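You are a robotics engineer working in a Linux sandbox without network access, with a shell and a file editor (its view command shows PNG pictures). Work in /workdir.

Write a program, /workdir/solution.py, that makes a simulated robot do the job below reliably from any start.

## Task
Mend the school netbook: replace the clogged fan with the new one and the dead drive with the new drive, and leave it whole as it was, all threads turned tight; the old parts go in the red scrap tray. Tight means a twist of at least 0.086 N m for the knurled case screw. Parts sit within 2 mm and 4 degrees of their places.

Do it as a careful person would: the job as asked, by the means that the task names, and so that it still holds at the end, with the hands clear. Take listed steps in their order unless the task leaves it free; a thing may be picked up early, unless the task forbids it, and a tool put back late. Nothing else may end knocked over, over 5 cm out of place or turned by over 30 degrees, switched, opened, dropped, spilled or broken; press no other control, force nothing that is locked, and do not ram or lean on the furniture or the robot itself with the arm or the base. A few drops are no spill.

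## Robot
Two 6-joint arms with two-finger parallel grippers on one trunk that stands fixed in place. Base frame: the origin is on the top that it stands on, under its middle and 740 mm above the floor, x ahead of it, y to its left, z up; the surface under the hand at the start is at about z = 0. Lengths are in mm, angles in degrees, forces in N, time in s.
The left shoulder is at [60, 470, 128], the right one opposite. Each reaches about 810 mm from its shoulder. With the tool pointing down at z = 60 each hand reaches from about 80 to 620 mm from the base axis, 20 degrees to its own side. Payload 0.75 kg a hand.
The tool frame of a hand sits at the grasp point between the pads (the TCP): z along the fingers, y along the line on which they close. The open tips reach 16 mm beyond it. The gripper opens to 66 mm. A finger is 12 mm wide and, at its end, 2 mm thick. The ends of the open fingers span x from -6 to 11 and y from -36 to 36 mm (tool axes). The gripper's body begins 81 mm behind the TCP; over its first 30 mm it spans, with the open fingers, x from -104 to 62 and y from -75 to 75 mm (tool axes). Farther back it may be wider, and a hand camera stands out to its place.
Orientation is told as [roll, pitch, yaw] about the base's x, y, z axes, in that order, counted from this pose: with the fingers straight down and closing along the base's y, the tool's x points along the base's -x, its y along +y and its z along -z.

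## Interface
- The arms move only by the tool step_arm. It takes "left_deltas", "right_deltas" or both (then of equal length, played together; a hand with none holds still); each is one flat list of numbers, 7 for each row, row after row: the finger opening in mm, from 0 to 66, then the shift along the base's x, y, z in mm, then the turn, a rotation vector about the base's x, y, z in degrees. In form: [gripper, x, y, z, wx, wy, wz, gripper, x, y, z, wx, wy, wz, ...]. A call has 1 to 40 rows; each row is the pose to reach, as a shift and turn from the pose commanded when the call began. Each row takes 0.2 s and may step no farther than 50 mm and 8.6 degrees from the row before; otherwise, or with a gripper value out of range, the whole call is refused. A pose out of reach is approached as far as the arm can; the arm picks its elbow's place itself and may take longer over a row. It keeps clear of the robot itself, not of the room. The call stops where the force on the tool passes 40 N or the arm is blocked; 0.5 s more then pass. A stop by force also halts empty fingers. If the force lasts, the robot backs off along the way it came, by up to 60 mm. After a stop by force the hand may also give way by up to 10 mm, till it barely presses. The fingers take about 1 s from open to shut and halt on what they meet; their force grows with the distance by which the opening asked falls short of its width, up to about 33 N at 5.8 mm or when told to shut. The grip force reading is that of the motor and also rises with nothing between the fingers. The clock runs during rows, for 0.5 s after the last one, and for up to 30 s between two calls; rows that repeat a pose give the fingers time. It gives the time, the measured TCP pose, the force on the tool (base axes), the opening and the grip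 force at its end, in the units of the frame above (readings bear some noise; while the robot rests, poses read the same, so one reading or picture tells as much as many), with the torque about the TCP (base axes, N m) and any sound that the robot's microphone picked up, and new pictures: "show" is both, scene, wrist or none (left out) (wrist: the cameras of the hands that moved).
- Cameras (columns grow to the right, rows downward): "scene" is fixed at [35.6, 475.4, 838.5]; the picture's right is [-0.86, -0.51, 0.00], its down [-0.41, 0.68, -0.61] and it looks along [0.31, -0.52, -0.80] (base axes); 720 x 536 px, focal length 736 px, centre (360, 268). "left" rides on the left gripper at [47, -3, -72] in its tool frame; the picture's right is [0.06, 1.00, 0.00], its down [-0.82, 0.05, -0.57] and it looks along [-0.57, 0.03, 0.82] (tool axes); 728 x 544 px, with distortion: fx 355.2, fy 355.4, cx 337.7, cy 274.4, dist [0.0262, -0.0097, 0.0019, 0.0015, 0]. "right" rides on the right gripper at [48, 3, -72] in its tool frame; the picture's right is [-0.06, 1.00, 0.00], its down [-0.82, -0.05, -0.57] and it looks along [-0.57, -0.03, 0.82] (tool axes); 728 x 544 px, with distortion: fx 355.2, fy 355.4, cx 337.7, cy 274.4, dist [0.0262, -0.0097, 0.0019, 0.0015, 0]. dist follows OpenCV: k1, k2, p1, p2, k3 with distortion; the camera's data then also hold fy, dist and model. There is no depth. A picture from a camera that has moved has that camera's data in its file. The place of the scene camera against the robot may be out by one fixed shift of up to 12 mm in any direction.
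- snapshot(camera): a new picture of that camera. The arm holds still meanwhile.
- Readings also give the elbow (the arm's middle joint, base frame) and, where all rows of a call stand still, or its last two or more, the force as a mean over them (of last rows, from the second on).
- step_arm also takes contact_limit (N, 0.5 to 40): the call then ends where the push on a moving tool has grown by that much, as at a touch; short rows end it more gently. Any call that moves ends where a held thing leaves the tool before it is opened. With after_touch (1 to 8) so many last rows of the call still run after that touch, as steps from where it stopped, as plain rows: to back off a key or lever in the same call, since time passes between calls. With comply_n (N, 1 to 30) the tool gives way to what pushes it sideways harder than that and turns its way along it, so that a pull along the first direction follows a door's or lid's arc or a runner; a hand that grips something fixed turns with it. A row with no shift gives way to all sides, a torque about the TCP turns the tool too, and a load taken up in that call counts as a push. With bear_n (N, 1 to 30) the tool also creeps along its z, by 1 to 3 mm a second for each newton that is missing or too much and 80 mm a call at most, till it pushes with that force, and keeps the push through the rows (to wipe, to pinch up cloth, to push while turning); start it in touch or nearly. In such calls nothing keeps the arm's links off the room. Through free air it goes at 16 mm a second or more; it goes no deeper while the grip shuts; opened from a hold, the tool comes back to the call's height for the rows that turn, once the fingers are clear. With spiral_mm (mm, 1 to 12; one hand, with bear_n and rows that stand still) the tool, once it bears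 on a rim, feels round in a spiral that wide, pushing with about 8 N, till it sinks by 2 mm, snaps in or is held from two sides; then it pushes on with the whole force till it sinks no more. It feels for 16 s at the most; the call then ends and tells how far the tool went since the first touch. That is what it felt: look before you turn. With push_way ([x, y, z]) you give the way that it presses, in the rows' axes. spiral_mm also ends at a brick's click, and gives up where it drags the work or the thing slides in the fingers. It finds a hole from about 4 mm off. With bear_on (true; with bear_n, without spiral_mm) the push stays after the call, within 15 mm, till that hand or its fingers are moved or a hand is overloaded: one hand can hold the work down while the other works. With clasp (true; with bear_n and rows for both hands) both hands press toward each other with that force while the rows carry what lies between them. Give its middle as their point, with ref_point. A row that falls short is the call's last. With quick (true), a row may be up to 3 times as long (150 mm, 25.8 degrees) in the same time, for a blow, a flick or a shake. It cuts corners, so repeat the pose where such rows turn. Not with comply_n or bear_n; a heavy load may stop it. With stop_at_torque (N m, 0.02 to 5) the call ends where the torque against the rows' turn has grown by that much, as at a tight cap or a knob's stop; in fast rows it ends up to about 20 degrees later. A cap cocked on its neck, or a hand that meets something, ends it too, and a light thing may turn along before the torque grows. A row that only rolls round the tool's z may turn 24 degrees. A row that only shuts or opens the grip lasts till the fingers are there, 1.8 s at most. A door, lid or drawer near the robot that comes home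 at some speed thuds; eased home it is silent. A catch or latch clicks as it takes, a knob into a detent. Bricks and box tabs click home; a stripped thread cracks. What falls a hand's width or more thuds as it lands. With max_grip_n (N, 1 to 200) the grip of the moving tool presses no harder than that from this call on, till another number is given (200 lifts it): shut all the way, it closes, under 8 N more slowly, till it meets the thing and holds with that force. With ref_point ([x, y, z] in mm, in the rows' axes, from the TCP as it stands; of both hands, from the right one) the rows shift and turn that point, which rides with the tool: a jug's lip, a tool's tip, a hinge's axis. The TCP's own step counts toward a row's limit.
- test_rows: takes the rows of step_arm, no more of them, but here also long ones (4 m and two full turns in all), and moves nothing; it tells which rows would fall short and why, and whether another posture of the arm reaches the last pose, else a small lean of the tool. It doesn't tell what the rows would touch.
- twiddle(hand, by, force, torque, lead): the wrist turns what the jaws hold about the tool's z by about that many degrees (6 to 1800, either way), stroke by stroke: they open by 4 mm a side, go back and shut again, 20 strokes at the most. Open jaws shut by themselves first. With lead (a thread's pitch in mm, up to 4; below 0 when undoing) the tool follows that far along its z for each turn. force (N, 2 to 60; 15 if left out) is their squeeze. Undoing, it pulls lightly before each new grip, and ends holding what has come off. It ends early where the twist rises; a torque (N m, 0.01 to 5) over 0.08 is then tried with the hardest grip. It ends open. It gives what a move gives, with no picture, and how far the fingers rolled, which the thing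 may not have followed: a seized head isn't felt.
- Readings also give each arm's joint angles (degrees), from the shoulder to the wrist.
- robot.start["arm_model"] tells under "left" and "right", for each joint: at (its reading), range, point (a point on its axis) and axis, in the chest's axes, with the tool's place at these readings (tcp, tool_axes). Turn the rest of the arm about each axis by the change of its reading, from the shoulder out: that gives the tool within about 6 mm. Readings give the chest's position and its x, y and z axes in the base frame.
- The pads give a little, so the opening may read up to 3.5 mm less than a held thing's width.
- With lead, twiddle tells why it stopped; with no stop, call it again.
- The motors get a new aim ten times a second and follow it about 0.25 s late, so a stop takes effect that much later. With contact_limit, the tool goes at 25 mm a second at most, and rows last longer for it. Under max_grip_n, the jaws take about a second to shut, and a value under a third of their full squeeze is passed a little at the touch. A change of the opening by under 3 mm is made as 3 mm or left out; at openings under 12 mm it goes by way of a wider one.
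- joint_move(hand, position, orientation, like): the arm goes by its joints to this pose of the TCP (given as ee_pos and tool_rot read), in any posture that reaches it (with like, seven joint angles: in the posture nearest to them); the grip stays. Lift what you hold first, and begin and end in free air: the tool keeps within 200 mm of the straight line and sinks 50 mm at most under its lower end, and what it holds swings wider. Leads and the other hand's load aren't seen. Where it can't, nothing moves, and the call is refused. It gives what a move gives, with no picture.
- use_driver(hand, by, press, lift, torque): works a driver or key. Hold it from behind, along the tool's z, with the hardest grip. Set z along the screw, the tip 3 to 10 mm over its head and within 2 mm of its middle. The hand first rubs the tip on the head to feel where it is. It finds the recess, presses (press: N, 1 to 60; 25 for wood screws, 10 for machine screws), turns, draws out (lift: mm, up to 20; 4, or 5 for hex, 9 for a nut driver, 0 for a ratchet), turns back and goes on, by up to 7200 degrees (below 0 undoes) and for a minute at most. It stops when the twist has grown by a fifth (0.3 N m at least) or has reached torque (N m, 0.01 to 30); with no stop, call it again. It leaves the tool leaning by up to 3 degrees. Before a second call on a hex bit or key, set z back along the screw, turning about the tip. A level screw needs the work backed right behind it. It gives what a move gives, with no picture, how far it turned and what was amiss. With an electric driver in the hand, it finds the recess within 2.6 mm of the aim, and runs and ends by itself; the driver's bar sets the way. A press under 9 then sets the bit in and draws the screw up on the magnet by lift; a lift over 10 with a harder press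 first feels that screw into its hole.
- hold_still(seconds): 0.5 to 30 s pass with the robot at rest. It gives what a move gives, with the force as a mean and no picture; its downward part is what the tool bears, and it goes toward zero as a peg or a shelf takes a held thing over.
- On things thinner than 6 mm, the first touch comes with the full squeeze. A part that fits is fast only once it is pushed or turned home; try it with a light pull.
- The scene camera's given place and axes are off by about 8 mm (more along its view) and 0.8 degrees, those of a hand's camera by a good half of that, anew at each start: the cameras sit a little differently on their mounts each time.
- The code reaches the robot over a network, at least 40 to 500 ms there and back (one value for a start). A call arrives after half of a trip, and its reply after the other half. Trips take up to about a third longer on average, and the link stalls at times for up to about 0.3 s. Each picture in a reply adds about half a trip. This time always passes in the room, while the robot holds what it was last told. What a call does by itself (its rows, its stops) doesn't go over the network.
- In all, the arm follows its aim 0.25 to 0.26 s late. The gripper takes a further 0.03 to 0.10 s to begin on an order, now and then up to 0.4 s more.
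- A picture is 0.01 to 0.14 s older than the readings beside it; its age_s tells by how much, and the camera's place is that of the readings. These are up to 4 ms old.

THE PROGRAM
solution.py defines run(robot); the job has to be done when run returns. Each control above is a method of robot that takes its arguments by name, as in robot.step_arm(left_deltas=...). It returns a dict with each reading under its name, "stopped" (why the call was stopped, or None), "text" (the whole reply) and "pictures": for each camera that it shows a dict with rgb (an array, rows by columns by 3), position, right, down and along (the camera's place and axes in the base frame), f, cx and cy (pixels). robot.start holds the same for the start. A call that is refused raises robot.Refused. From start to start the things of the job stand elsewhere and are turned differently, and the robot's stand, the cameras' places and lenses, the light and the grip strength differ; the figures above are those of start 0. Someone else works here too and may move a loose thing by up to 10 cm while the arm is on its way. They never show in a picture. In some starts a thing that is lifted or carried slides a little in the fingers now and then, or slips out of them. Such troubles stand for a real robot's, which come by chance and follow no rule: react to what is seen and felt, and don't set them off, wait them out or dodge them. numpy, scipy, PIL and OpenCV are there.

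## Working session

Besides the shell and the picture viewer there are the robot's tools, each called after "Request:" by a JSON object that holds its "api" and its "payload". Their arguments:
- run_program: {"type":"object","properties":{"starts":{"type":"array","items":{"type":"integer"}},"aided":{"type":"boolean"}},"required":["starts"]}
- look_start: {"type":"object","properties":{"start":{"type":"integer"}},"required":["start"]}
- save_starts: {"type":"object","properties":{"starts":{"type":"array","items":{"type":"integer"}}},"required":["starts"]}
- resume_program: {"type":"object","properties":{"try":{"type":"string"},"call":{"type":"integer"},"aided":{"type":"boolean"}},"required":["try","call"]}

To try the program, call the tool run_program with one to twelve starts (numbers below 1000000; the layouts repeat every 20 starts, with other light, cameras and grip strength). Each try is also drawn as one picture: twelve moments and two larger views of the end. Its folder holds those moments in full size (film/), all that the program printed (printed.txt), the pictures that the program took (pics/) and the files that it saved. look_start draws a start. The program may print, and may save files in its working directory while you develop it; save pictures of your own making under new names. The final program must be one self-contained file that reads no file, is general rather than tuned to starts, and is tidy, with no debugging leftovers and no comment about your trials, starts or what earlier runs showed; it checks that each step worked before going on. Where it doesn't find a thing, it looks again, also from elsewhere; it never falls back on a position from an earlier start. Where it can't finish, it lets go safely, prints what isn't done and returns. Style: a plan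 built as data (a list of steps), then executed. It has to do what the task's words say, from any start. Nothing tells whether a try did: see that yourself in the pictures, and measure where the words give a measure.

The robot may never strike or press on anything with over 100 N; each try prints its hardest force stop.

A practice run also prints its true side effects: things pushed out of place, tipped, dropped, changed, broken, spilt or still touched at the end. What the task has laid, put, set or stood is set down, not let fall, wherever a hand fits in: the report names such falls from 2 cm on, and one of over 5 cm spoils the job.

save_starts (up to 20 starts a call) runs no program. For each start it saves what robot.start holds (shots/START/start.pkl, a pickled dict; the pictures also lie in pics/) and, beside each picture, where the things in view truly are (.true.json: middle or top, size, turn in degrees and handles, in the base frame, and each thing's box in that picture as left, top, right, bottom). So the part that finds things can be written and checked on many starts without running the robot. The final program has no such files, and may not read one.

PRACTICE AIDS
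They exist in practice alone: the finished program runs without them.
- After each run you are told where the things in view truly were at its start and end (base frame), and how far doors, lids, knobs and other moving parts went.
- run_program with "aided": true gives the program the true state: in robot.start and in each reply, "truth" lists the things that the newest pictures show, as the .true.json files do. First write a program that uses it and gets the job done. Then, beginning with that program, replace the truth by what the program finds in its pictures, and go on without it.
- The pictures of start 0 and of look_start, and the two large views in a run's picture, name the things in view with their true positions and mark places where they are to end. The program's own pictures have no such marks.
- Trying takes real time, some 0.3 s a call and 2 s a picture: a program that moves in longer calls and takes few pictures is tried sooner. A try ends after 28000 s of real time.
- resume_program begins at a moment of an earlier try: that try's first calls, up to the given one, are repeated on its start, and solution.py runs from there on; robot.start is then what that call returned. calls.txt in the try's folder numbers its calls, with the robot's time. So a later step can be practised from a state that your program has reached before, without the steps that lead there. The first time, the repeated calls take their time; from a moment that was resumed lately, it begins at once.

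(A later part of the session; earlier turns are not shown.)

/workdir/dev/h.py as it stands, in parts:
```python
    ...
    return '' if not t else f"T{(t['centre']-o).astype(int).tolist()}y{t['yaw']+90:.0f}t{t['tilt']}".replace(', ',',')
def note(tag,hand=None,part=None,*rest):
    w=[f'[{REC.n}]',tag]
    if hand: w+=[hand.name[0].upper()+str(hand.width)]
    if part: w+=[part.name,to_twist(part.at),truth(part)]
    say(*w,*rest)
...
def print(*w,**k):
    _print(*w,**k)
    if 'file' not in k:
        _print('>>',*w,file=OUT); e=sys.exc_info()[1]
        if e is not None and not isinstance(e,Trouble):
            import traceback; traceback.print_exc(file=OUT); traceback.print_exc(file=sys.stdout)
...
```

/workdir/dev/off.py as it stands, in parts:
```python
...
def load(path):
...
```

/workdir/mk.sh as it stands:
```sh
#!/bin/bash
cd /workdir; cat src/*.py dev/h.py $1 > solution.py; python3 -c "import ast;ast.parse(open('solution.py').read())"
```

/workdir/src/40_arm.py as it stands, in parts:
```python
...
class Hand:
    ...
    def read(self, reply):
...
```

```bash
cd /workdir && python3 - <<'E'
import re
s=open('dev/h.py').read()
s=s.replace("def note(tag,hand=None,part=None,*rest):\n","def note(tag,hand=None,part=None,*rest):\n    if tag=='LAST': return\n")
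open('dev/h.py','w').write(s)
E
cat dev/drop.py; echo ----; cat dev/d2.py; echo ----; cat dev/d1.py; echo; cat dev/none.py; cat n.sh
```

```text
ARM={}; RNG=None
_step=Hand.step
def step(s,rows,**o):
    global RNG
    rows=np.array(rows,float).reshape(-1,7)
    if RNG is None: RNG=np.random.default_rng(int(abs(REC.start['left_ee_pos'][0]*1000))+SEED)
    if s.load and ARM.get(s.load.name,0)>0 and np.linalg.norm(rows[-1,1:3])>45 and not INSIDE[0]:
        ARM[s.load.name]-=1
        k=int(RNG.integers(2,len(rows)-1)); rows=rows[:k+2].copy(); rows[k:,0]=min(66,s.load.width+8); part,s.load=s.load,None
        _step(s,rows,**o); s.lead=np.zeros(6); part.put(part.at,None); part.astray=True
        say('DROP',part.name,part.at[:3,3]); s.robot.hold_still(seconds=1.5)
        raise Trouble('dropped on purpose')
    return _step(s,rows,**o)
Hand.step=step; INSIDE=[0]; SEED=0
_turn_over=turn_over
def turn_over(*a):
    INSIDE[0]+=1
    try: _turn_over(*a)
    finally: INSIDE[0]-=1
def arm(name):
    def f(b): ARM[name]=1
    return ('arm '+name,f)
def forward(b,hand,screw,site,hole):
    fetch(b,hand,screw,hole); bring(b,hand,screw,hole); ARM[screw.name]=ARM.get('next',0); ARM['next']=0
    transfer(b,hand,screw,site)
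def again(name,site,hole):
    def f(b): ARM['next']=1
    def g(b):
        s=b.things[name]
        if ARM['next']: forward(b,b.hands['left'],s,SITES[site],SITES[hole])
        else: transfer(b,b.hands['left'],s,SITES[site])
    return [('arm',f),('drop again '+name,g)]
----


ARM={}; RNG=None
_step=Hand.step
def step(s,rows,**o):
    global RNG
    rows=np.array(rows,float).reshape(-1,7)
    if RNG is None: RNG=np.random.default_rng(int(abs(REC.start['left_ee_pos'][0]*1000))+SEED)
    if s.load and ARM.get(s.load.name,0)>0 and np.linalg.norm(rows[-1,1:3])>45 and not INSIDE[0]:
        ARM[s.load.name]-=1
        k=int(RNG.integers(2,len(rows)-1)); rows=rows[:k+2].copy(); rows[k:,0]=min(66,s.load.width+8); part,s.load=s.load,None
        _step(s,rows,**o); s.lead=np.zeros(6); part.put(part.at,None); part.astray=True
        say('DROP',part.name,part.at[:3,3]); s.robot.hold_still(seconds=1.5)
        raise Trouble('dropped on purpose')
    return _step(s,rows,**o)
Hand.step=step; INSIDE=[0]; SEED=0
_turn_over=turn_over
def turn_over(*a):
    INSIDE[0]+=1
    try: _turn_over(*a)
    finally: INSIDE[0]-=1
def arm(name):
    def f(b): ARM[name]=1
    return ('arm '+name,f)
def forward(b,hand,screw,site,hole):
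    fetch(b,hand,screw,hole); bring(b,hand,screw,hole); ARM[screw.name]=ARM.get('next',0); ARM['next']=0
    transfer(b,hand,screw,site)
def again(name,site,hole):
    def f(b): ARM['next']=1
    def g(b):
        s=b.things[name]
        if ARM['next']: forward(b,b.hands['left'],s,SITES[site],SITES[hole])
        else: transfer(b,b.hands['left'],s,SITES[site])
    return [('arm',f),('drop again '+name,g)]
_P=PLAN; PLAN=[]
for st in _P:
    names=[n for n in st[2:] if n in('battery','cover','clogged fan','dead drive','new fan','new drive')]
    if names and st[1] is not check: PLAN.append(arm(names[0]))
    PLAN.append(st)
_ord=[s for s in PLAN if 'tighten' not in s[0]]
PLAN=_ord
----


ARM={}; RNG=None
_step=Hand.step
def step(s,rows,**o):
    global RNG
    rows=np.array(rows,float).reshape(-1,7)
    if RNG is None: RNG=np.random.default_rng(int(abs(REC.start['left_ee_pos'][0]*1000))+SEED)
    if s.load and ARM.get(s.load.name,0)>0 and np.linalg.norm(rows[-1,1:3])>45 and not INSIDE[0]:
        ARM[s.load.name]-=1
        k=int(RNG.integers(2,len(rows)-1)); rows=rows[:k+2].copy(); rows[k:,0]=min(66,s.load.width+8); part,s.load=s.load,None
        _step(s,rows,**o); s.lead=np.zeros(6); part.put(part.at,None); part.astray=True
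        say('DROP',part.name,part.at[:3,3]); s.robot.hold_still(seconds=1.5)
        raise Trouble('dropped on purpose')
    return _step(s,rows,**o)
Hand.step=step; INSIDE=[0]; SEED=0
_turn_over=turn_over
def turn_over(*a):
    INSIDE[0]+=1
    try: _turn_over(*a)
    finally: INSIDE[0]-=1
def arm(name):
    def f(b): ARM[name]=1
    return ('arm '+name,f)
def forward(b,hand,screw,site,hole):
    fetch(b,hand,screw,hole); bring(b,hand,screw,hole); ARM[screw.name]=ARM.get('next',0); ARM['next']=0
    transfer(b,hand,screw,site)
def again(name,site,hole):
    def f(b): ARM['next']=1
    def g(b):
        s=b.things[name]
        if ARM['next']: forward(b,b.hands['left'],s,SITES[site],SITES[hole])
        else: transfer(b,b.hands['left'],s,SITES[site])
    return [('arm',f),('drop again '+name,g)]
PLAN=[PLAN[0],PLAN[2],arm('right screw'),PLAN[5]]+again('right screw','near holder','right hole')*3


#!/bin/bash
# n.sh RUN [pattern-to-keep]
cut -c1-175 /workdir/runs/$1/notes.txt | grep -v "on screw" | sed 's/  */ /g; s/\[ /[/g' | grep -E "${2:-.}"
```

```bash
cd /workdir && ./mk.sh dev/d2.py && echo ok
```

```text
ok
```

Request:
{"api": "run_program", "payload": {"starts": [1,3,4,6,9,10], "aided": true}}

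```text
start 1: the program ran to its end; ended at 1976 s after 979 calls; force stops 0; side effects: none; picture: runs/035_start1/film.png
truly, at the start (base frame, mm): new fan middle [360.0, -195.0, 25.0], turned -90.0 degrees; new drive middle [360.0, -300.0, 24.0], turned -90.0 degrees; service cover middle [272.0, 5.0, 54.0], turned -90.0 degrees; knurled case screw middle [227.0, 108.0, 52.0], turned -90.0 degrees; knurled case screw middle [227.0, -98.0, 52.0], turned -90.0 degrees; long-life battery middle [357.0, 5.0, 47.0], turned -90.0 degrees; clogged fan middle [270.0, 55.0, 41.0], turned -90.0 degrees; scrap tray top [340.0, 265.0, 16.0], turned -90.0 degrees; red scrap tray middle [340.0, 265.0, 23.0], turned -90.0 degrees; school netbook middle [295.0, 5.0, 33.0], turned -90.0 degrees; blue work board middle [290.0, 5.0, 11.0], turned -90.0 degrees; netbook leaflet middle [562.0, -1.0, 133.0], turned -91.0 degrees
truly, at the end (base frame, mm): new fan middle [269.0, 56.0, 41.0], turned -90.0 degrees; new drive middle [283.0, -67.0, 48.0], turned -93.0 degrees; service cover middle [226.0, -260.0, 19.0], turned -90.0 degrees; knurled case screw middle [205.0, 251.0, 24.0], turned -47.0 degrees; knurled case screw middle [204.0, 195.0, 24.0], turned -51.0 degrees; long-life battery middle [66.0, -164.0, 15.0], turned -70.0 degrees; clogged fan middle [338.0, 306.0, 21.0], turned -90.0 degrees; dead drive middle [339.0, 234.0, 20.0], turned -90.0 degrees; scrap tray top [340.0, 265.0, 16.0], turned -90.0 degrees; red scrap tray middle [340.0, 265.0, 23.0], turned -90.0 degrees; school netbook middle [295.0, 6.0, 33.0], turned -90.0 degrees; blue work board middle [290.0, 5.0, 11.0], turned -90.0 degrees; netbook leaflet middle [562.0, -1.0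, 133.0], turned -91.0 degrees
take the battery out: dropped on purpose
lay the cover aside: dropped on purpose
lay the cover aside: the cover isn't where it was
scrap the clogged fan: dropped on purpose
fit the new fan: dropped on purpose
scrap the dead drive: dropped on purpose
fit the new drive: dropped on purpose
fit the new drive: the new drive doesn't lie as it should
fit the new drive: the new drive isn't found
fit the new drive: the new drive isn't found
fit the new drive: the new drive isn't found
fit the new drive: the new drive isn't found
fit the new drive: the new drive isn't found
fit the new drive: the new drive isn't found
Not done: fit the new drive; arm cover; put the cover on; start the right screw; start the left screw; arm battery; put the battery in; check the work; take the hands away

start 3: the program ran to its end; ended at 2028 s after 1075 calls; force stops 0; side effects: none; picture: runs/035_start3/film.png
truly, at the start (base frame, mm): new fan middle [410.0, -245.0, 25.0], turned -90.0 degrees; new drive middle [410.0, -350.0, 24.0], turned -90.0 degrees; service cover middle [321.0, -45.0, 54.0], turned -90.0 degrees; knurled case screw middle [277.0, 58.0, 52.0], turned -90.0 degrees; knurled case screw middle [277.0, -148.0, 52.0], turned -90.0 degrees; long-life battery middle [407.0, -45.0, 47.0], turned -90.0 degrees; clogged fan middle [320.0, 5.0, 41.0], turned -90.0 degrees; scrap tray top [390.0, 215.0, 16.0], turned -90.0 degrees; red scrap tray middle [390.0, 215.0, 23.0], turned -90.0 degrees; school netbook middle [345.0, -45.0, 33.0], turned -90.0 degrees; blue work board middle [340.0, -45.0, 11.0], turned -90.0 degrees; netbook leaflet middle [610.0, -70.0, 133.0], turned -90.0 degrees
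truly, at the end (base frame, mm): new fan middle [319.0, 6.0, 41.0], turned -90.0 degrees; service cover middle [321.0, -45.0, 54.0], turned -90.0 degrees; knurled case screw middle [276.0, 58.0, 56.0], turned -46.0 degrees; knurled case screw middle [276.0, -148.0, 56.0], turned -46.0 degrees; long-life battery middle [407.0, -45.0, 47.0], turned -90.0 degrees; clogged fan middle [390.0, 257.0, 21.0], turned -90.0 degrees; dead drive middle [389.0, 183.0, 20.0], turned -90.0 degrees; scrap tray top [390.0, 215.0, 16.0], turned -90.0 degrees; red scrap tray middle [390.0, 215.0, 23.0], turned -90.0 degrees; school netbook middle [344.0, -45.0, 33.0], turned -90.0 degrees; blue work board middle [340.0, -45.0, 11.0], turned -90.0 degrees; netbook leaflet middle [610.0, -70.0, 133.0], turned -90.0 degrees
take the battery out: dropped on purpose
take the battery out: the battery isn't found
take the battery out: the battery isn't found
lay the cover aside: dropped on purpose
scrap the clogged fan: dropped on purpose
fit the new fan: dropped on purpose
scrap the dead drive: dropped on purpose
fit the new drive: dropped on purpose
put the cover on: dropped on purpose
put the battery in: dropped on purpose
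The netbook is mended.

start 4: the program ran to its end; ended at 1978 s after 1003 calls; force stops 0; side effects: none; picture: runs/035_start4/film.png
truly, at the start (base frame, mm): new fan middle [410.0, -245.0, 25.0], turned -90.0 degrees; new drive middle [410.0, -350.0, 24.0], turned -90.0 degrees; service cover middle [321.0, -45.0, 54.0], turned -90.0 degrees; knurled case screw middle [277.0, 58.0, 52.0], turned -90.0 degrees; knurled case screw middle [277.0, -148.0, 52.0], turned -90.0 degrees; long-life battery middle [407.0, -45.0, 47.0], turned -90.0 degrees; clogged fan middle [320.0, 5.0, 41.0], turned -90.0 degrees; scrap tray top [390.0, 215.0, 16.0], turned -90.0 degrees; school netbook middle [345.0, -45.0, 33.0], turned -90.0 degrees; blue work board middle [340.0, -45.0, 11.0], turned -90.0 degrees; red scrap tray middle [390.0, 215.0, 23.0], turned -90.0 degrees; netbook leaflet middle [610.0, -46.0, 133.0], turned -92.0 degrees
truly, at the end (base frame, mm): new fan middle [320.0, 5.0, 41.0], turned -90.0 degrees; service cover middle [322.0, -44.0, 54.0], turned -90.0 degrees; knurled case screw middle [277.0, 59.0, 56.0], turned -47.0 degrees; knurled case screw middle [277.0, -147.0, 56.0], turned -43.0 degrees; long-life battery middle [407.0, -44.0, 47.0], turned -90.0 degrees; clogged fan middle [391.0, 256.0, 21.0], turned -90.0 degrees; dead drive middle [390.0, 183.0, 20.0], turned -90.0 degrees; scrap tray top [390.0, 215.0, 16.0], turned -90.0 degrees; red scrap tray middle [390.0, 215.0, 23.0], turned -90.0 degrees; school netbook middle [345.0, -44.0, 33.0], turned -90.0 degrees; blue work board middle [340.0, -45.0, 11.0], turned -90.0 degrees; netbook leaflet middle [610.0, -46.0, 133.0], turned -92.0 degrees
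take the battery out: dropped on purpose
take the battery out: the battery slipped out of the right hand
lay the cover aside: dropped on purpose
scrap the clogged fan: dropped on purpose
fit the new fan: dropped on purpose
scrap the dead drive: dropped on purpose
fit the new drive: dropped on purpose
put the cover on: dropped on purpose
put the battery in: dropped on purpose
The netbook is mended.

start 6: the program ran to its end; ended at 1505 s after 1047 calls; force stops 0; side effects: none; picture: runs/035_start6/film.png
truly, at the start (base frame, mm): new fan middle [410.0, -245.0, 25.0], turned -90.0 degrees; new drive middle [410.0, -350.0, 24.0], turned -90.0 degrees; service cover middle [321.0, -45.0, 54.0], turned -90.0 degrees; knurled case screw middle [277.0, 58.0, 52.0], turned -90.0 degrees; knurled case screw middle [277.0, -148.0, 52.0], turned -90.0 degrees; long-life battery middle [407.0, -45.0, 47.0], turned -90.0 degrees; clogged fan middle [320.0, 5.0, 41.0], turned -90.0 degrees; scrap tray top [390.0, 215.0, 16.0], turned -90.0 degrees; school netbook middle [345.0, -45.0, 33.0], turned -90.0 degrees; red scrap tray middle [390.0, 215.0, 23.0], turned -90.0 degrees; blue work board middle [340.0, -45.0, 11.0], turned -90.0 degrees; netbook leaflet middle [607.0, -57.0, 133.0], turned -89.0 degrees
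truly, at the end (base frame, mm): service cover middle [322.0, -45.0, 54.0], turned -89.0 degrees; knurled case screw middle [276.0, 58.0, 56.0], turned 5.0 degrees; knurled case screw middle [279.0, -149.0, 56.0], turned -48.0 degrees; long-life battery middle [408.0, -44.0, 47.0], turned -90.0 degrees; clogged fan middle [388.0, 258.0, 21.0], turned -89.0 degrees; dead drive middle [386.0, 182.0, 20.0], turned -90.0 degrees; scrap tray top [390.0, 215.0, 16.0], turned -90.0 degrees; red scrap tray middle [390.0, 215.0, 23.0], turned -90.0 degrees; school netbook middle [345.0, -45.0, 33.0], turned -89.0 degrees; blue work board middle [340.0, -45.0, 11.0], turned -90.0 degrees; netbook leaflet middle [607.0, -57.0, 133.0], turned -89.0 degrees
take the battery out: dropped on purpose
lay the cover aside: dropped on purpose
scrap the clogged fan: dropped on purpose
scrap the clogged fan: the clogged fan doesn't lie as it should
fit the new fan: dropped on purpose
scrap the dead drive: dropped on purpose
fit the new drive: dropped on purpose
put the cover on: dropped on purpose
put the battery in: dropped on purpose
put the battery in: the battery doesn't go into its bay
The netbook is mended.

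start 9: the program ran to its end; ended at 1476 s after 961 calls; force stops 0; side effects: none; picture: runs/035_start9/film.png
truly, at the start (base frame, mm): new fan middle [410.0, -245.0, 25.0], turned -90.0 degrees; new drive middle [410.0, -350.0, 24.0], turned -90.0 degrees; service cover middle [321.0, -45.0, 54.0], turned -90.0 degrees; knurled case screw middle [277.0, 58.0, 52.0], turned -90.0 degrees; knurled case screw middle [277.0, -148.0, 52.0], turned -90.0 degrees; long-life battery middle [407.0, -45.0, 47.0], turned -90.0 degrees; clogged fan middle [320.0, 5.0, 41.0], turned -90.0 degrees; scrap tray top [390.0, 215.0, 16.0], turned -90.0 degrees; red scrap tray middle [390.0, 215.0, 23.0], turned -90.0 degrees; school netbook middle [345.0, -45.0, 33.0], turned -90.0 degrees; blue work board middle [340.0, -45.0, 11.0], turned -90.0 degrees; netbook leaflet middle [610.0, -30.0, 133.0], turned -90.0 degrees
truly, at the end (base frame, mm): new fan middle [320.0, 6.0, 41.0], turned -89.0 degrees; service cover middle [322.0, -44.0, 54.0], turned -90.0 degrees; knurled case screw middle [277.0, 59.0, 56.0], turned -49.0 degrees; knurled case screw middle [277.0, -147.0, 56.0], turned -45.0 degrees; long-life battery middle [407.0, -44.0, 47.0], turned -90.0 degrees; clogged fan middle [390.0, 257.0, 21.0], turned -90.0 degrees; dead drive middle [391.0, 182.0, 20.0], turned -90.0 degrees; scrap tray top [390.0, 215.0, 16.0], turned -90.0 degrees; red scrap tray middle [390.0, 215.0, 23.0], turned -90.0 degrees; school netbook middle [345.0, -44.0, 33.0], turned -90.0 degrees; blue work board middle [340.0, -45.0, 11.0], turned -90.0 degrees; netbook leaflet middle [610.0, -30.0, 133.0], turned -90.0 degrees
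take the battery out: dropped on purpose
lay the cover aside: dropped on purpose
scrap the clogged fan: dropped on purpose
scrap the clogged fan: the clogged fan doesn't lie as it should
fit the new fan: dropped on purpose
scrap the dead drive: dropped on purpose
fit the new drive: dropped on purpose
put the cover on: dropped on purpose
put the battery in: dropped on purpose
The netbook is mended.

start 10: the program ran to its end; ended at 1618 s after 1005 calls; force stops 1, the hardest at 40 N; side effects: none; picture: runs/035_start10/film.png
truly, at the start (base frame, mm): new fan middle [410.0, -245.0, 25.0], turned -90.0 degrees; new drive middle [410.0, -350.0, 24.0], turned -90.0 degrees; service cover middle [322.0, -45.0, 54.0], turned -90.0 degrees; knurled case screw middle [277.0, 58.0, 52.0], turned -90.0 degrees; knurled case screw middle [277.0, -148.0, 52.0], turned -90.0 degrees; long-life battery middle [407.0, -45.0, 47.0], turned -90.0 degrees; clogged fan middle [320.0, 5.0, 41.0], turned -90.0 degrees; scrap tray top [390.0, 215.0, 16.0], turned -90.0 degrees; school netbook middle [345.0, -45.0, 33.0], turned -90.0 degrees; blue work board middle [340.0, -45.0, 11.0], turned -90.0 degrees; red scrap tray middle [390.0, 215.0, 23.0], turned -90.0 degrees; netbook leaflet middle [607.0, -31.0, 133.0], turned -89.0 degrees
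truly, at the end (base frame, mm): new fan middle [321.0, 5.0, 41.0], turned -90.0 degrees; service cover middle [322.0, -44.0, 54.0], turned -90.0 degrees; knurled case screw middle [277.0, 59.0, 56.0], turned -42.0 degrees; knurled case screw middle [278.0, -148.0, 56.0], turned -45.0 degrees; long-life battery middle [408.0, -44.0, 47.0], turned -90.0 degrees; clogged fan middle [390.0, 258.0, 21.0], turned -90.0 degrees; dead drive middle [388.0, 184.0, 20.0], turned -90.0 degrees; scrap tray top [390.0, 215.0, 16.0], turned -90.0 degrees; red scrap tray middle [390.0, 215.0, 23.0], turned -90.0 degrees; school netbook middle [346.0, -44.0, 33.0], turned -90.0 degrees; blue work board middle [340.0, -45.0, 11.0], turned -90.0 degrees; netbook leaflet middle [607.0, -31.0, 133.0], turned -89.0 degrees
take the battery out: dropped on purpose
lay the cover aside: dropped on purpose
scrap the clogged fan: dropped on purpose
fit the new fan: dropped on purpose
scrap the dead drive: dropped on purpose
fit the new drive: dropped on purpose
put the cover on: dropped on purpose
put the battery in: dropped on purpose
put the battery in: the battery doesn't go into its bay
The netbook is mended.
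```

```bash
cd /workdir && ./n.sh 035_start1 | awk '/fit the new drive call/{f=1} f' | head -60
```

```text
== 16 fit the new drive call 638 t=1069.0
[638] grip R57.8 new drive [65.0 -301.7 20.0 0.0 0.0 0.0] T[65,-305,24]y0t0 (90, 0, (0, 0, 0)) 0.1
[652] gripped R52.9 new drive [64.4 -301.6 20.2 -0.1 -0.1 -0.1] T[64,-305,24]y0t0 [-0.4 0.2 0.1 -0.3 0.3 -0.1] [0.6 0.2 0.1 -0.3 0.1 -0.1]
 drag 6.8/1 5.1/3 1.8/2 0.1/3
[656] lifted R52.9 new drive [65.2 -301.6 29.1 -0.3 0.1 -0.4] T[65,-305,33]y0t0 [-0.8 -0.0 0.1 0.2 -0.2 0.3]
[657] in hand R52.9 new drive [65.1 -301.7 29.3 -0.3 0.1 -0.4] T[65,-305,33]y0t0 118 118 118 118 [-0.2 0.1 -0.1 0.0 0.0 -0.0]
 MOVED [658] new drive [360.0, -300.0, 33.0] -90.0 -> [287.0, -70.0, 49.0] -94.0 13
DROP new drive [-20.5 -57.3 55.8]
>> fit the new drive: dropped on purpose
[662] found R65.9 new drive [-7.1 -73.1 43.6 -10.6 -0.1 -3.0] T[-8,-75,49]y-4t13
[664] sighted R65.9 new drive [-7.0 -73.1 43.3 -10.3 0.0 -2.9] T[-8,-75,49]y-4t13
[666] sighted R65.9 new drive [-7.4 -73.1 44.2 -14.8 0.0 -3.8] T[-8,-75,49]y-4t13
[666] grip R65.9 new drive [-7.4 -73.1 44.2 -14.8 0.0 -3.8] T[-8,-75,49]y-4t13 (90, 15, (0, 0, 0)) 1.4
[689] gripped R53.3 new drive [-2.5 -73.4 43.9 -13.1 0.1 -3.9] T[-3,-74,49]y-1t13 [-1.1 -0.9 -1.9 -0.4 -0.4 -0.2] [-4.9 -0.7 -2.0 -0.7 -0.2 0.1]
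 drag 8.7/4 8.6/6 8.6/10 7.1/10 5.3/10 5.2/12
[695] lifted R53.3 new drive [-3.3 -73.1 47.8 -13.5 0.5 -4.0] T[-4,-73,53]y-1t14 [0.8 -0.4 5.2 0.4 -0.4 0.1]
 drag 0.5/-1
[700] let go R62.2 new drive [65.0 -301.7 20.0 0.0 0.0 0.0] T[-12,-72,48]y-3t12 False [0.0 0.0 0.0 0.0 0.0 0.0]
>> fit the new drive: the new drive doesn't lie as it should
>> fit the new drive: the new drive isn't found
>> fit the new drive: the new drive isn't found
[812] found L65.9 new drive [16.7 51.7 23.3 2.5 75.3 2.2] T[-12,-72,48]y-3t12
>> fit the new drive: the new drive isn't found
>> fit the new drive: the new drive isn't found
>> fit the new drive: the new drive isn't found
>> fit the new drive: the new drive isn't found
== 17 empty the left hand call 977 t=1967.8
== 18 empty the right hand call 977 t=1967.8
== 19 take the hands away call 977 t=1967.8
>> Not done: fit the new drive; arm cover; put the cover on; start the right screw; start the left screw; arm battery; put the battery in; check the work; take the hands away
```

```bash
cd /workdir && ./n.sh 035_start3 | head -70; cat dev/m.py
```

```text
== 0 find the work call 0 t=0.0
== 1 arm battery call 11 t=16.3
== 2 take the battery out call 11 t=16.3
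 drag -4.3/0 -4.1/3 -4.1/5
[18] touch L0.0 [-0.2 1.5 -2.1 0.5 -0.2 -0.0]
[19] grip R65.9 battery [62.6 0.1 32.0 -0.0 -0.0 0.0] T[62,0,47]y0t0 (90, 3, (0, 0, 0)) 0.2
[34] gripped R53.7 battery [62.4 0.5 32.1 -0.0 0.2 0.0] T[62,1,47]y0t0 [0.3 0.5 0.5 0.6 -0.2 -0.0] [0.1 -0.3 0.4 0.3 -0.1 0.0]
 !! [40] pop 
 drag 20.9/4 20.5/8 18.6/8 14.6/3 11.9/4 9.4/4 7.2/2 3.9/-6 2.0/-5 -2.1/-1
[44] lifted R53.7 battery [63.8 2.0 55.2 0.3 -0.1 -0.1] T[63,2,65]y0t1 [-1.3 -1.4 -2.1 -0.4 0.3 0.1]
[45] in hand R53.7 battery [63.8 2.4 49.8 0.6 -0.1 -0.0] T[63,2,65]y0t1 53 94 94 97 [-0.0 0.7 -5.7 0.3 -0.0 0.0]
DROP battery [6.5 -20.0 71.5]
>> take the battery out: dropped on purpose
[53] found R65.6 battery [31.3 -13.0 49.7 1.8 -1.9 3.0] T[30,-12,65]y2t0
[57] sighted R65.6 battery [30.5 -13.2 49.8 -0.1 0.1 2.2] T[30,-12,65]y2t0
[61] found R65.6 battery [31.1 -13.2 49.8 -1.2 -0.8 2.1] T[30,-12,65]y2t0
[65] sighted R65.6 battery [30.7 -13.1 49.8 -0.1 0.0 2.2] T[30,-12,65]y2t0
[72] found battery [31.1 -12.0 50.5 0.7 -2.0 2.4] T[30,-12,65]y2t0
[76] sighted R65.6 battery [30.9 -13.1 49.7 -0.1 -0.4 2.2] T[30,-12,65]y2t0
[82] found R65.6 battery [31.2 -13.0 49.3 0.9 -0.6 2.8] T[30,-12,65]y2t0
[86] sighted R65.6 battery [30.7 -13.1 49.6 -0.1 0.0 2.2] T[30,-12,65]y2t0
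>> take the battery out: the battery isn't found
[125] found R65.6 battery [31.2 -13.2 49.7 1.5 -1.4 2.9] T[30,-12,65]y2t0
[129] sighted R65.6 battery [30.8 -13.1 49.8 0.1 -0.1 2.2] T[30,-12,65]y2t0
[133] found R65.6 battery [31.1 -13.1 49.8 -0.1 -0.8 2.2] T[30,-12,65]y2t0
[137] sighted R65.6 battery [30.9 -13.1 49.7 -0.1 -0.4 2.2] T[30,-12,65]y2t0
[144] found battery [31.1 -12.0 50.5 0.8 -2.0 2.4] T[30,-12,65]y2t0
[148] sighted R65.6 battery [30.8 -13.1 49.6 -0.1 -0.2 2.2] T[30,-12,65]y2t0
[154] found R65.6 battery [31.3 -13.0 49.3 0.8 -0.6 2.8] T[30,-12,65]y2t0
[158] sighted R65.6 battery [30.9 -13.1 49.8 -0.1 -0.3 2.2] T[30,-12,65]y2t0
>> take the battery out: the battery isn't found
[196] found R65.6 battery [31.2 -13.3 49.9 1.6 -1.4 2.9] T[30,-12,65]y2t0
[200] sighted R65.6 battery [30.9 -13.1 49.8 -0.0 -0.3 2.2] T[30,-12,65]y2t0
[204] found R65.6 battery [30.9 -13.1 49.8 -0.2 -0.3 2.2] T[30,-12,65]y2t0
[208] sighted R65.6 battery [30.7 -13.2 49.8 -0.1 -0.1 2.2] T[30,-12,65]y2t0
[215] found battery [31.1 -12.0 50.5 0.7 -2.0 2.4] T[30,-12,65]y2t0
[217] sighted R65.6 battery [30.9 -13.1 49.8 0.0 -0.6 2.2] T[30,-12,65]y2t0
[219] sighted R65.6 battery [30.6 -13.1 49.5 -1.3 0.1 2.2] T[30,-12,65]y2t0
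[219] grip R65.6 battery [30.6 -13.1 49.5 -1.3 0.1 2.2] T[30,-12,65]y2t0 (90, 0, (0, 0, 0)) 0.1
[229] gripped R53.7 battery [30.5 -12.9 49.8 -0.1 -0.2 2.4] T[30,-12,65]y2t0 [-0.1 0.2 -0.1 -0.1 -0.2 0.1] [0.5 -0.0 1.7 -0.2 -0.3 -0.2]
 drag 19.8/1 17.2/4 14.3/4 10.4/2 8.7/2 6.6/3 4.3/1 2.2/3 0.8/4 0.2/4
[239] lifted R53.7 battery [30.2 -13.1 70.6 -0.3 0.0 2.4] T[30,-12,86]y2t0 [0.2 0.1 0.2 0.2 -0.2 0.0]
[240] in hand R53.7 battery [30.3 -12.9 70.7 -0.2 0.0 2.3] T[30,-12,86]y2t0 93 93 93 96 [-0.1 0.3 -0.1 0.1 -0.0 -0.1]
[242] in hand R53.7 battery [-229.4 -124.0 13.1 -0.1 0.2 19.6] T[-229,-124,28]y20t0 96 96 96 96 [0.0 0.0 -0.0 0.0 -0.0 -0.0]
 drag -2.4/-1 -1.7/4
[245] down R53.7 battery [-229.0 -124.5 0.2 -0.3 0.2 20.1] T[-229,-124,15]y20t0 [1.0 1.8 -0.2 0.3 -0.1 -0.1]
[249] let go R65.6 battery [-229.1 -124.4 0.5 -0.1 0.1 20.1] T[-229,-124,15]y20t0 True [-1.6 -1.2 0.5 -0.0 0.1 0.1]
== 3 undo the right screw call 249 t=631.8
[263] loose R16.2 right screw [-67.9 -102.7 42.7 -0.0 0.0 0.1] T[-68,-102,52]y-40t0 [-0.0 -0.5 0.5 -0.0 -0.1 -0.2]
 drag
[272] loose R16.5 right screw [-67.8 -102.6 43.4 -0.0 0.0 0.1] T[-68,-102,53]y-80t0 [0.0 -0.4 0.0 -0.3 -0.1 -0.4]
 drag
[282] loose R16.2 right screw [-67.9 -102.5 44.1 -0.0 0.0 0.1] T[-68,-102,54]y236t0 [-0.8 0.3 0.3 -1.0 -0.0 0.7]
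 drag
[293] loose R16.2 right screw [-67.9 -102.4 44.8 -0.0 0.0 0.0] T[-68,-102,54]y198t0 [-1.0 0.5 0.5 0.5 0.1 -0.2]
 drag
[303] loose R16.5 right screw [-67.8 -102.3 45.6 -0.0 0.0 0.1] T[-68,-102,55]y157t0 [-0.0 -0.1 0.2 -0.2 -0.2 -0.2]
 drag
[312] loose R16.2 right screw [-67.8 -102.2 46.3 -0.0 0.0 -0.0] T[-68,-102,56]y115t0 [-0.6 0.2 -0.0 -0.2 -0.1 -0.4]
 drag
[321] loose R16.5 right screw [-67.9 -102.0 46.8 -0.0 0.0 -0.1] T[-68,-102,56]y75t0 [-0.4 -0.3 0.4 -0.2 -0.1 -0.5]
 drag
[331] loose R16.5 right screw [-67.8 -102.0 46.8 -0.0 0.0 -0.2] T[-68,-102,56]y35t1 [0.3 0.0 0.6 -0.5 -0.1 -0.3]
 drag
[335] rise R30.5 right screw [-67.8 -101.9 46.8 -0.0 0.0 -0.1] T[-68,-102,56]y35t0 4.9
== 4 undo the left screw call 335 t=779.4
[345] loose L16.2 left screw [-67.7 104.1 42.7 -0.0 0.0 -0.1] T[-68,104,52]y-41t0 [0.3 0.0 0.4 0.0 -0.1 0.0]
 drag
[351] loose L16.5 left screw [-67.7 104.0 43.4 -0.0 0.0 -0.1] T[-68,104,53]y-81t0 [0.8 0.2 0.3 0.1 0.2 0.4]
 drag
import sys; sys.path.insert(0,'/workdir/dev')
from lib import *
ims=[]
for a in sys.argv[2:]:
    run,idx=a.split(':'); S=pickle.load(open(f'/workdir/runs/{run}/shots.pkl','rb'))
    for i in map(int,idx.split(',')):
        im=np.ascontiguousarray(shot(S[i])['rgb'][::-1,::-1,:3]); im=cv2.resize(im,None,fx=.7,fy=.7,interpolation=cv2.INTER_AREA); cv2.putText(im,f"{run[-2:]} {i} {S[i]['tag']}",(5,15),0,.5,(255,255,0)); ims.append(im)
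grid(ims,'/workdir/v/a.png',int(sys.argv[1]))
```

```bash
cd /workdir && python3 - <<'E'
import pickle,numpy as np
S=pickle.load(open('runs/035_start1/shots.pkl','rb'))
for i,s in enumerate(S):
    if 660<=int(s['tag'])<=760: print(i,s['tag'],s['h'],s['tool'][:3,3].round())
E
```

```text
123 662 right [-15. -55. 164.]
124 664 right [ -5. -68. 153.]
125 666 right [ -6. -76. 156.]
126 669 right [-10. -77. 106.]
127 671 right [ -9. -76.  83.]
128 674 right [ -8. -78.  62.]
129 700 right [-16. -80.  70.]
130 703 right [  68. -304.  145.]
131 705 right [  64. -306.  146.]
132 707 right [  67. -301.  145.]
133 712 right [  52. -219.  144.]
134 714 right [ -48. -221.  145.]
135 716 right [-147. -218.  146.]
136 720 left [ 46.   1. 141.]
137 722 left [-48.  -1. 147.]
138 725 right [-246. -221.  143.]
139 728 left [-147.    1.  146.]
140 731 right [-345. -221.  147.]
141 734 left [-246.    1.  145.]
142 736 left [-262.   -0.  147.]
143 738 left [ 48. 224. 145.]
144 740 left [-46. 219. 146.]
145 742 left [-147.  218.  145.]
146 744 left [-247.  221.  145.]
147 746 left [-345.  219.  143.]
148 749 right [  70. -301.  146.]
149 751 right [  67. -304.  146.]
150 753 right [  67. -300.  145.]
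151 758 right [  54. -220.  144.]
152 760 right [ -46. -220.  148.]
```

```bash
cd /workdir && python3 dev/m.py 3 035_start1:123,128,129,134,136,137
```

```text
(no output)
```

View /workdir/v/a.png

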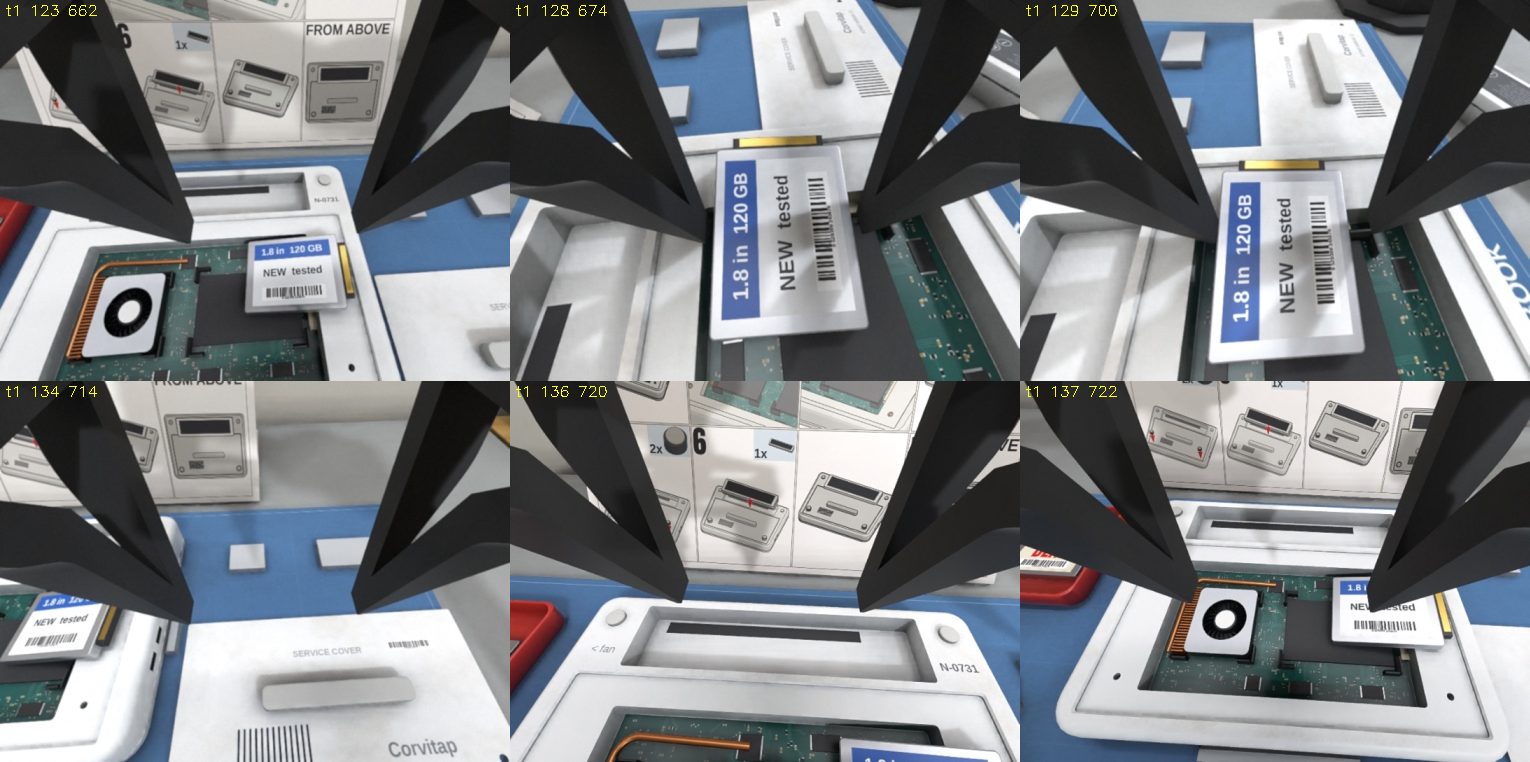

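```bash
cd /workdir && cat dev/ed.py dev/lib.py dev/off.py; grep -l MOVED runs/0{26,30,31}_*/notes.txt | while read f; do echo $f; grep MOVED $f | head -3 | cut -c1-150; done; ls shots | head -30; ls shots/0
```

```text
def sub(p,a,b):
    p='/workdir/src/'+p; s=open(p).read(); assert s.count(a)==1,(p,a,s.count(a)); open(p,'w').write(s.replace(a,b))
def between(p,a,b,new):
    p='/workdir/src/'+p; s=open(p).read(); i=s.index(a); j=s.index(b,i) if b else len(s); open(p,'w').write(s[:i]+new+s[j:])
import glob, json, pickle, sys, os
from PIL import Image
def _load(names):
    for f in sorted(glob.glob('/workdir/src/*.py')):
        if any(os.path.basename(f).startswith(n) for n in names): exec(compile(open(f).read(),f,'exec'),globals())
_load(os.environ.get('PARTS','10,20,30').split(','))
def loadpic(path):
    d=json.load(open(path[:-4]+'.json')); d['rgb']=np.array(Image.open(path).convert('RGB')); return d
def overlay(view,items,scale=2):
    im=cv2.resize(view.rgb,None,fx=scale,fy=scale,interpolation=cv2.INTER_CUBIC).copy()
    for outline,at,good in items:
        loc=moved(at,outline[:,:3]); px=(view.project(loc)+0.5)*scale-0.5
        g=np.zeros(len(outline),bool)
        if good is not None: g[good]=True
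        for p,ok,z in zip(px,g,loc[:,2]):
            if z>10: cv2.circle(im,(int(round(p[0]*16)),int(round(p[1]*16))),20,(0,255,0) if ok else (255,0,255),-1,cv2.LINE_AA,4)
    return im
def grid(ims,out,cols=2):
    h=max(i.shape[0] for i in ims);w=max(i.shape[1] for i in ims)
    W=np.zeros((h*((len(ims)+cols-1)//cols),w*cols,3),np.uint8)
    for k,im in enumerate(ims): W[(k//cols)*h:(k//cols)*h+im.shape[0],(k%cols)*w:(k%cols)*w+im.shape[1]]=im
    Image.fromarray(W).save(out)
def darkmask(view):
    g=cv2.GaussianBlur(view.rgb.max(-1),(0,0),1.5); m=(g<62).astype(np.uint8)
    m=cv2.morphologyEx(m,cv2.MORPH_OPEN,np.ones((5,5),np.uint8))
    n,lab=cv2.connectedComponents(m); keep=set(lab[-2,:])|set(lab[280:,1])|set(lab[280:,-2]); keep.discard(0)
    return cv2.dilate(np.isin(lab,list(keep)).astype(np.uint8),np.ones((7,7),np.uint8))
def ortho(view,cam,x0,x1,y0,y1,z,res=0.25,step=10):
    xs=np.arange(x1,x0,-res); ys=np.arange(y1,y0,-res)
    sm=view.smooth; view.smooth=view.rgb.astype(np.float32)
    im,ok=view.plan(cam,xs,ys,z); view.smooth=sm
    return np.clip(im,0,255).astype(np.uint8),ok
def ticks(im,x0,x1,y0,y1,res,step=10):
    im=np.ascontiguousarray(im)
    for x in np.arange(np.ceil(x0/step)*step,x1,step):
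        r=int(round((x1-x)/res)); cv2.putText(im,f'{x:.0f}',(8,r+4),0,0.38,(255,255,0),1)
        for y in np.arange(np.ceil(y0/step)*step,y1,step):
            c=int(round((y1-y)/res)); cv2.drawMarker(im,(c,r),(255,0,255),cv2.MARKER_CROSS,5)
    for y in np.arange(np.ceil(y0/step)*step,y1,step):
        c=int(round((y1-y)/res)); cv2.putText(im,f'{y:.0f}',(c-12,12),0,0.38,(255,255,0),1)
    return im
np.set_printoptions(precision=2,suppress=True,linewidth=170)
def shot(s):
    p=dict(s['pic'])
    if p['rgb'].ndim<3: p['rgb']=cv2.imdecode(p['rgb'],1)
    return p
def offline(s):
    """bench and view as they were at a saved shot"""
    b=Bench.__new__(Bench); b.things=things(); b.netbook=b.things['netbook']
    class H: pass
    b.hands={}
    for k,at in s['hands'].items(): h=H(); h.at=at; h.name=k; h.load=None; h.width=66; b.hands[k]=h
    b.netbook.place=s['things']['netbook']
    for k,t in b.things.items():
        if k in s['things'] and k!='netbook': t.put(s['things'][k],{**b.things,**b.hands}.get(s['holders'][k]))
    v=View(shot(s)); v.hidden=finger_mask(v,inv(s['mount']),s['width']); v.hand=b.hands[s['h']]; v.camera=s['cam']
    return b,v
import os,time; os.environ['PARTS']='10,20,30,40,50,60,70,80'
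import lib
from lib import *
def note(*a): pass
lib.note=note
def load(path):
    d=pickle.load(open('/workdir/runs/'+path,'rb')); b=Bench.__new__(Bench); b.robot=None
    b.hands={k:Hand.__new__(Hand) for k in d['hands']}; b.things=things(); b.netbook=b.things['netbook']; known={**b.things,**b.hands}; b.working=None
    def full(v):
        if isinstance(v,tuple) and len(v)==2 and isinstance(v[0],str): return known[v[1]] if v[0]=='ref' else Site(*v[1])
        return v
    b.__dict__.update({a:full(x) for a,x in d['extra'].items()})
    for k,v in d['hands'].items():
        h=b.hands[k]; h.__dict__.update({a:full(x) for a,x in v.items()}); h.arm=Arm.__new__(Arm); h.arm.__dict__.update(v['arm'])
    for k,v in d['things'].items(): b.things[k].__dict__.update({a:full(x) for a,x in v.items()})
    return b
runs/026_start4/notes.txt
   MOVED [310] new fan [410.0, -245.0, 25.0] -90.0 -> [413.0, -245.0, 32.0] -90.0 26
runs/026_start6/notes.txt
   MOVED [341] new fan [414.0, -245.0, 25.0] -82.0 -> [420.0, -244.0, 35.0] -88.0 49
   MOVED [344] new fan [420.0, -243.0, 32.0] -90.0 -> [417.0, -243.0, 25.0] -90.0 0
0
1
10
11
12
13
14
15
16
17
18
19
2
3
4
5
6
7
8
9
pics
start.pkl
```

```bash
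cd /workdir && python3 - <<'E'
import glob,re,collections
import numpy as np
D=collections.defaultdict(list)
for f in glob.glob('runs/03[015]_*/notes.txt'):
    L=open(f).read().split('\n')
    for i,l in enumerate(L):
        m=re.match(r'\[\d+\] (lifted|down) [LR][\d.]+ ([a-z ]+) \[',l)
        if m and 'drag' in L[i-1]:
            w=[tuple(map(float,x.split('/'))) for x in L[i-1].split()[1:]]
            if w:
                st=[b[1] for a,b in zip(w,w[1:]) if abs(a[0]-b[0])<1]
                D[m[1],m[2].replace('left ','').replace('right ','')].append((max(x[1] for x in w),max(st,default=0)))
for k,v in sorted(D.items()):
    v=np.array(v); print(k,len(v),'max push',np.percentile(v[:,0],[50,90,100]),'stalled push',np.percentile(v[:,1],[50,90,100]))
E
```

```text
('down', 'battery') 53 max push [ 7. 21. 22.] stalled push [ 7. 21. 22.]
('down', 'clogged fan') 24 max push [4. 5. 6.] stalled push [4. 5. 6.]
('down', 'cover') 48 max push [ 7.5  9.  10. ] stalled push [ 7.5  9.  10. ]
('down', 'dead drive') 27 max push [4. 6. 8.] stalled push [4. 6. 8.]
('down', 'new drive') 23 max push [8. 8. 8.] stalled push [8. 8. 8.]
('down', 'new fan') 24 max push [ 7.5  9.  10. ] stalled push [ 7.5  9.  10. ]
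('down', 'screw') 144 max push [ 5.  6. 12.] stalled push [ 5.  6. 12.]
('lifted', 'battery') 63 max push [ 6. 11. 13.] stalled push [ 0.  10.6 13. ]
('lifted', 'clogged fan') 33 max push [ 1.   6.6 14. ] stalled push [ 0.   4.8 14. ]
('lifted', 'cover') 59 max push [2. 5. 8.] stalled push [0. 3. 5.]
('lifted', 'dead drive') 32 max push [ 2.   5.9 11. ] stalled push [0. 0. 6.]
('lifted', 'new drive') 30 max push [ 1.   4.1 12. ] stalled push [ 0.   1.1 12. ]
('lifted', 'new fan') 30 max push [1.  3.1 6. ] stalled push [0. 1. 6.]
('lifted', 'screw') 95 max push [ 1.  4. 16.] stalled push [0.  0.6 7. ]
```

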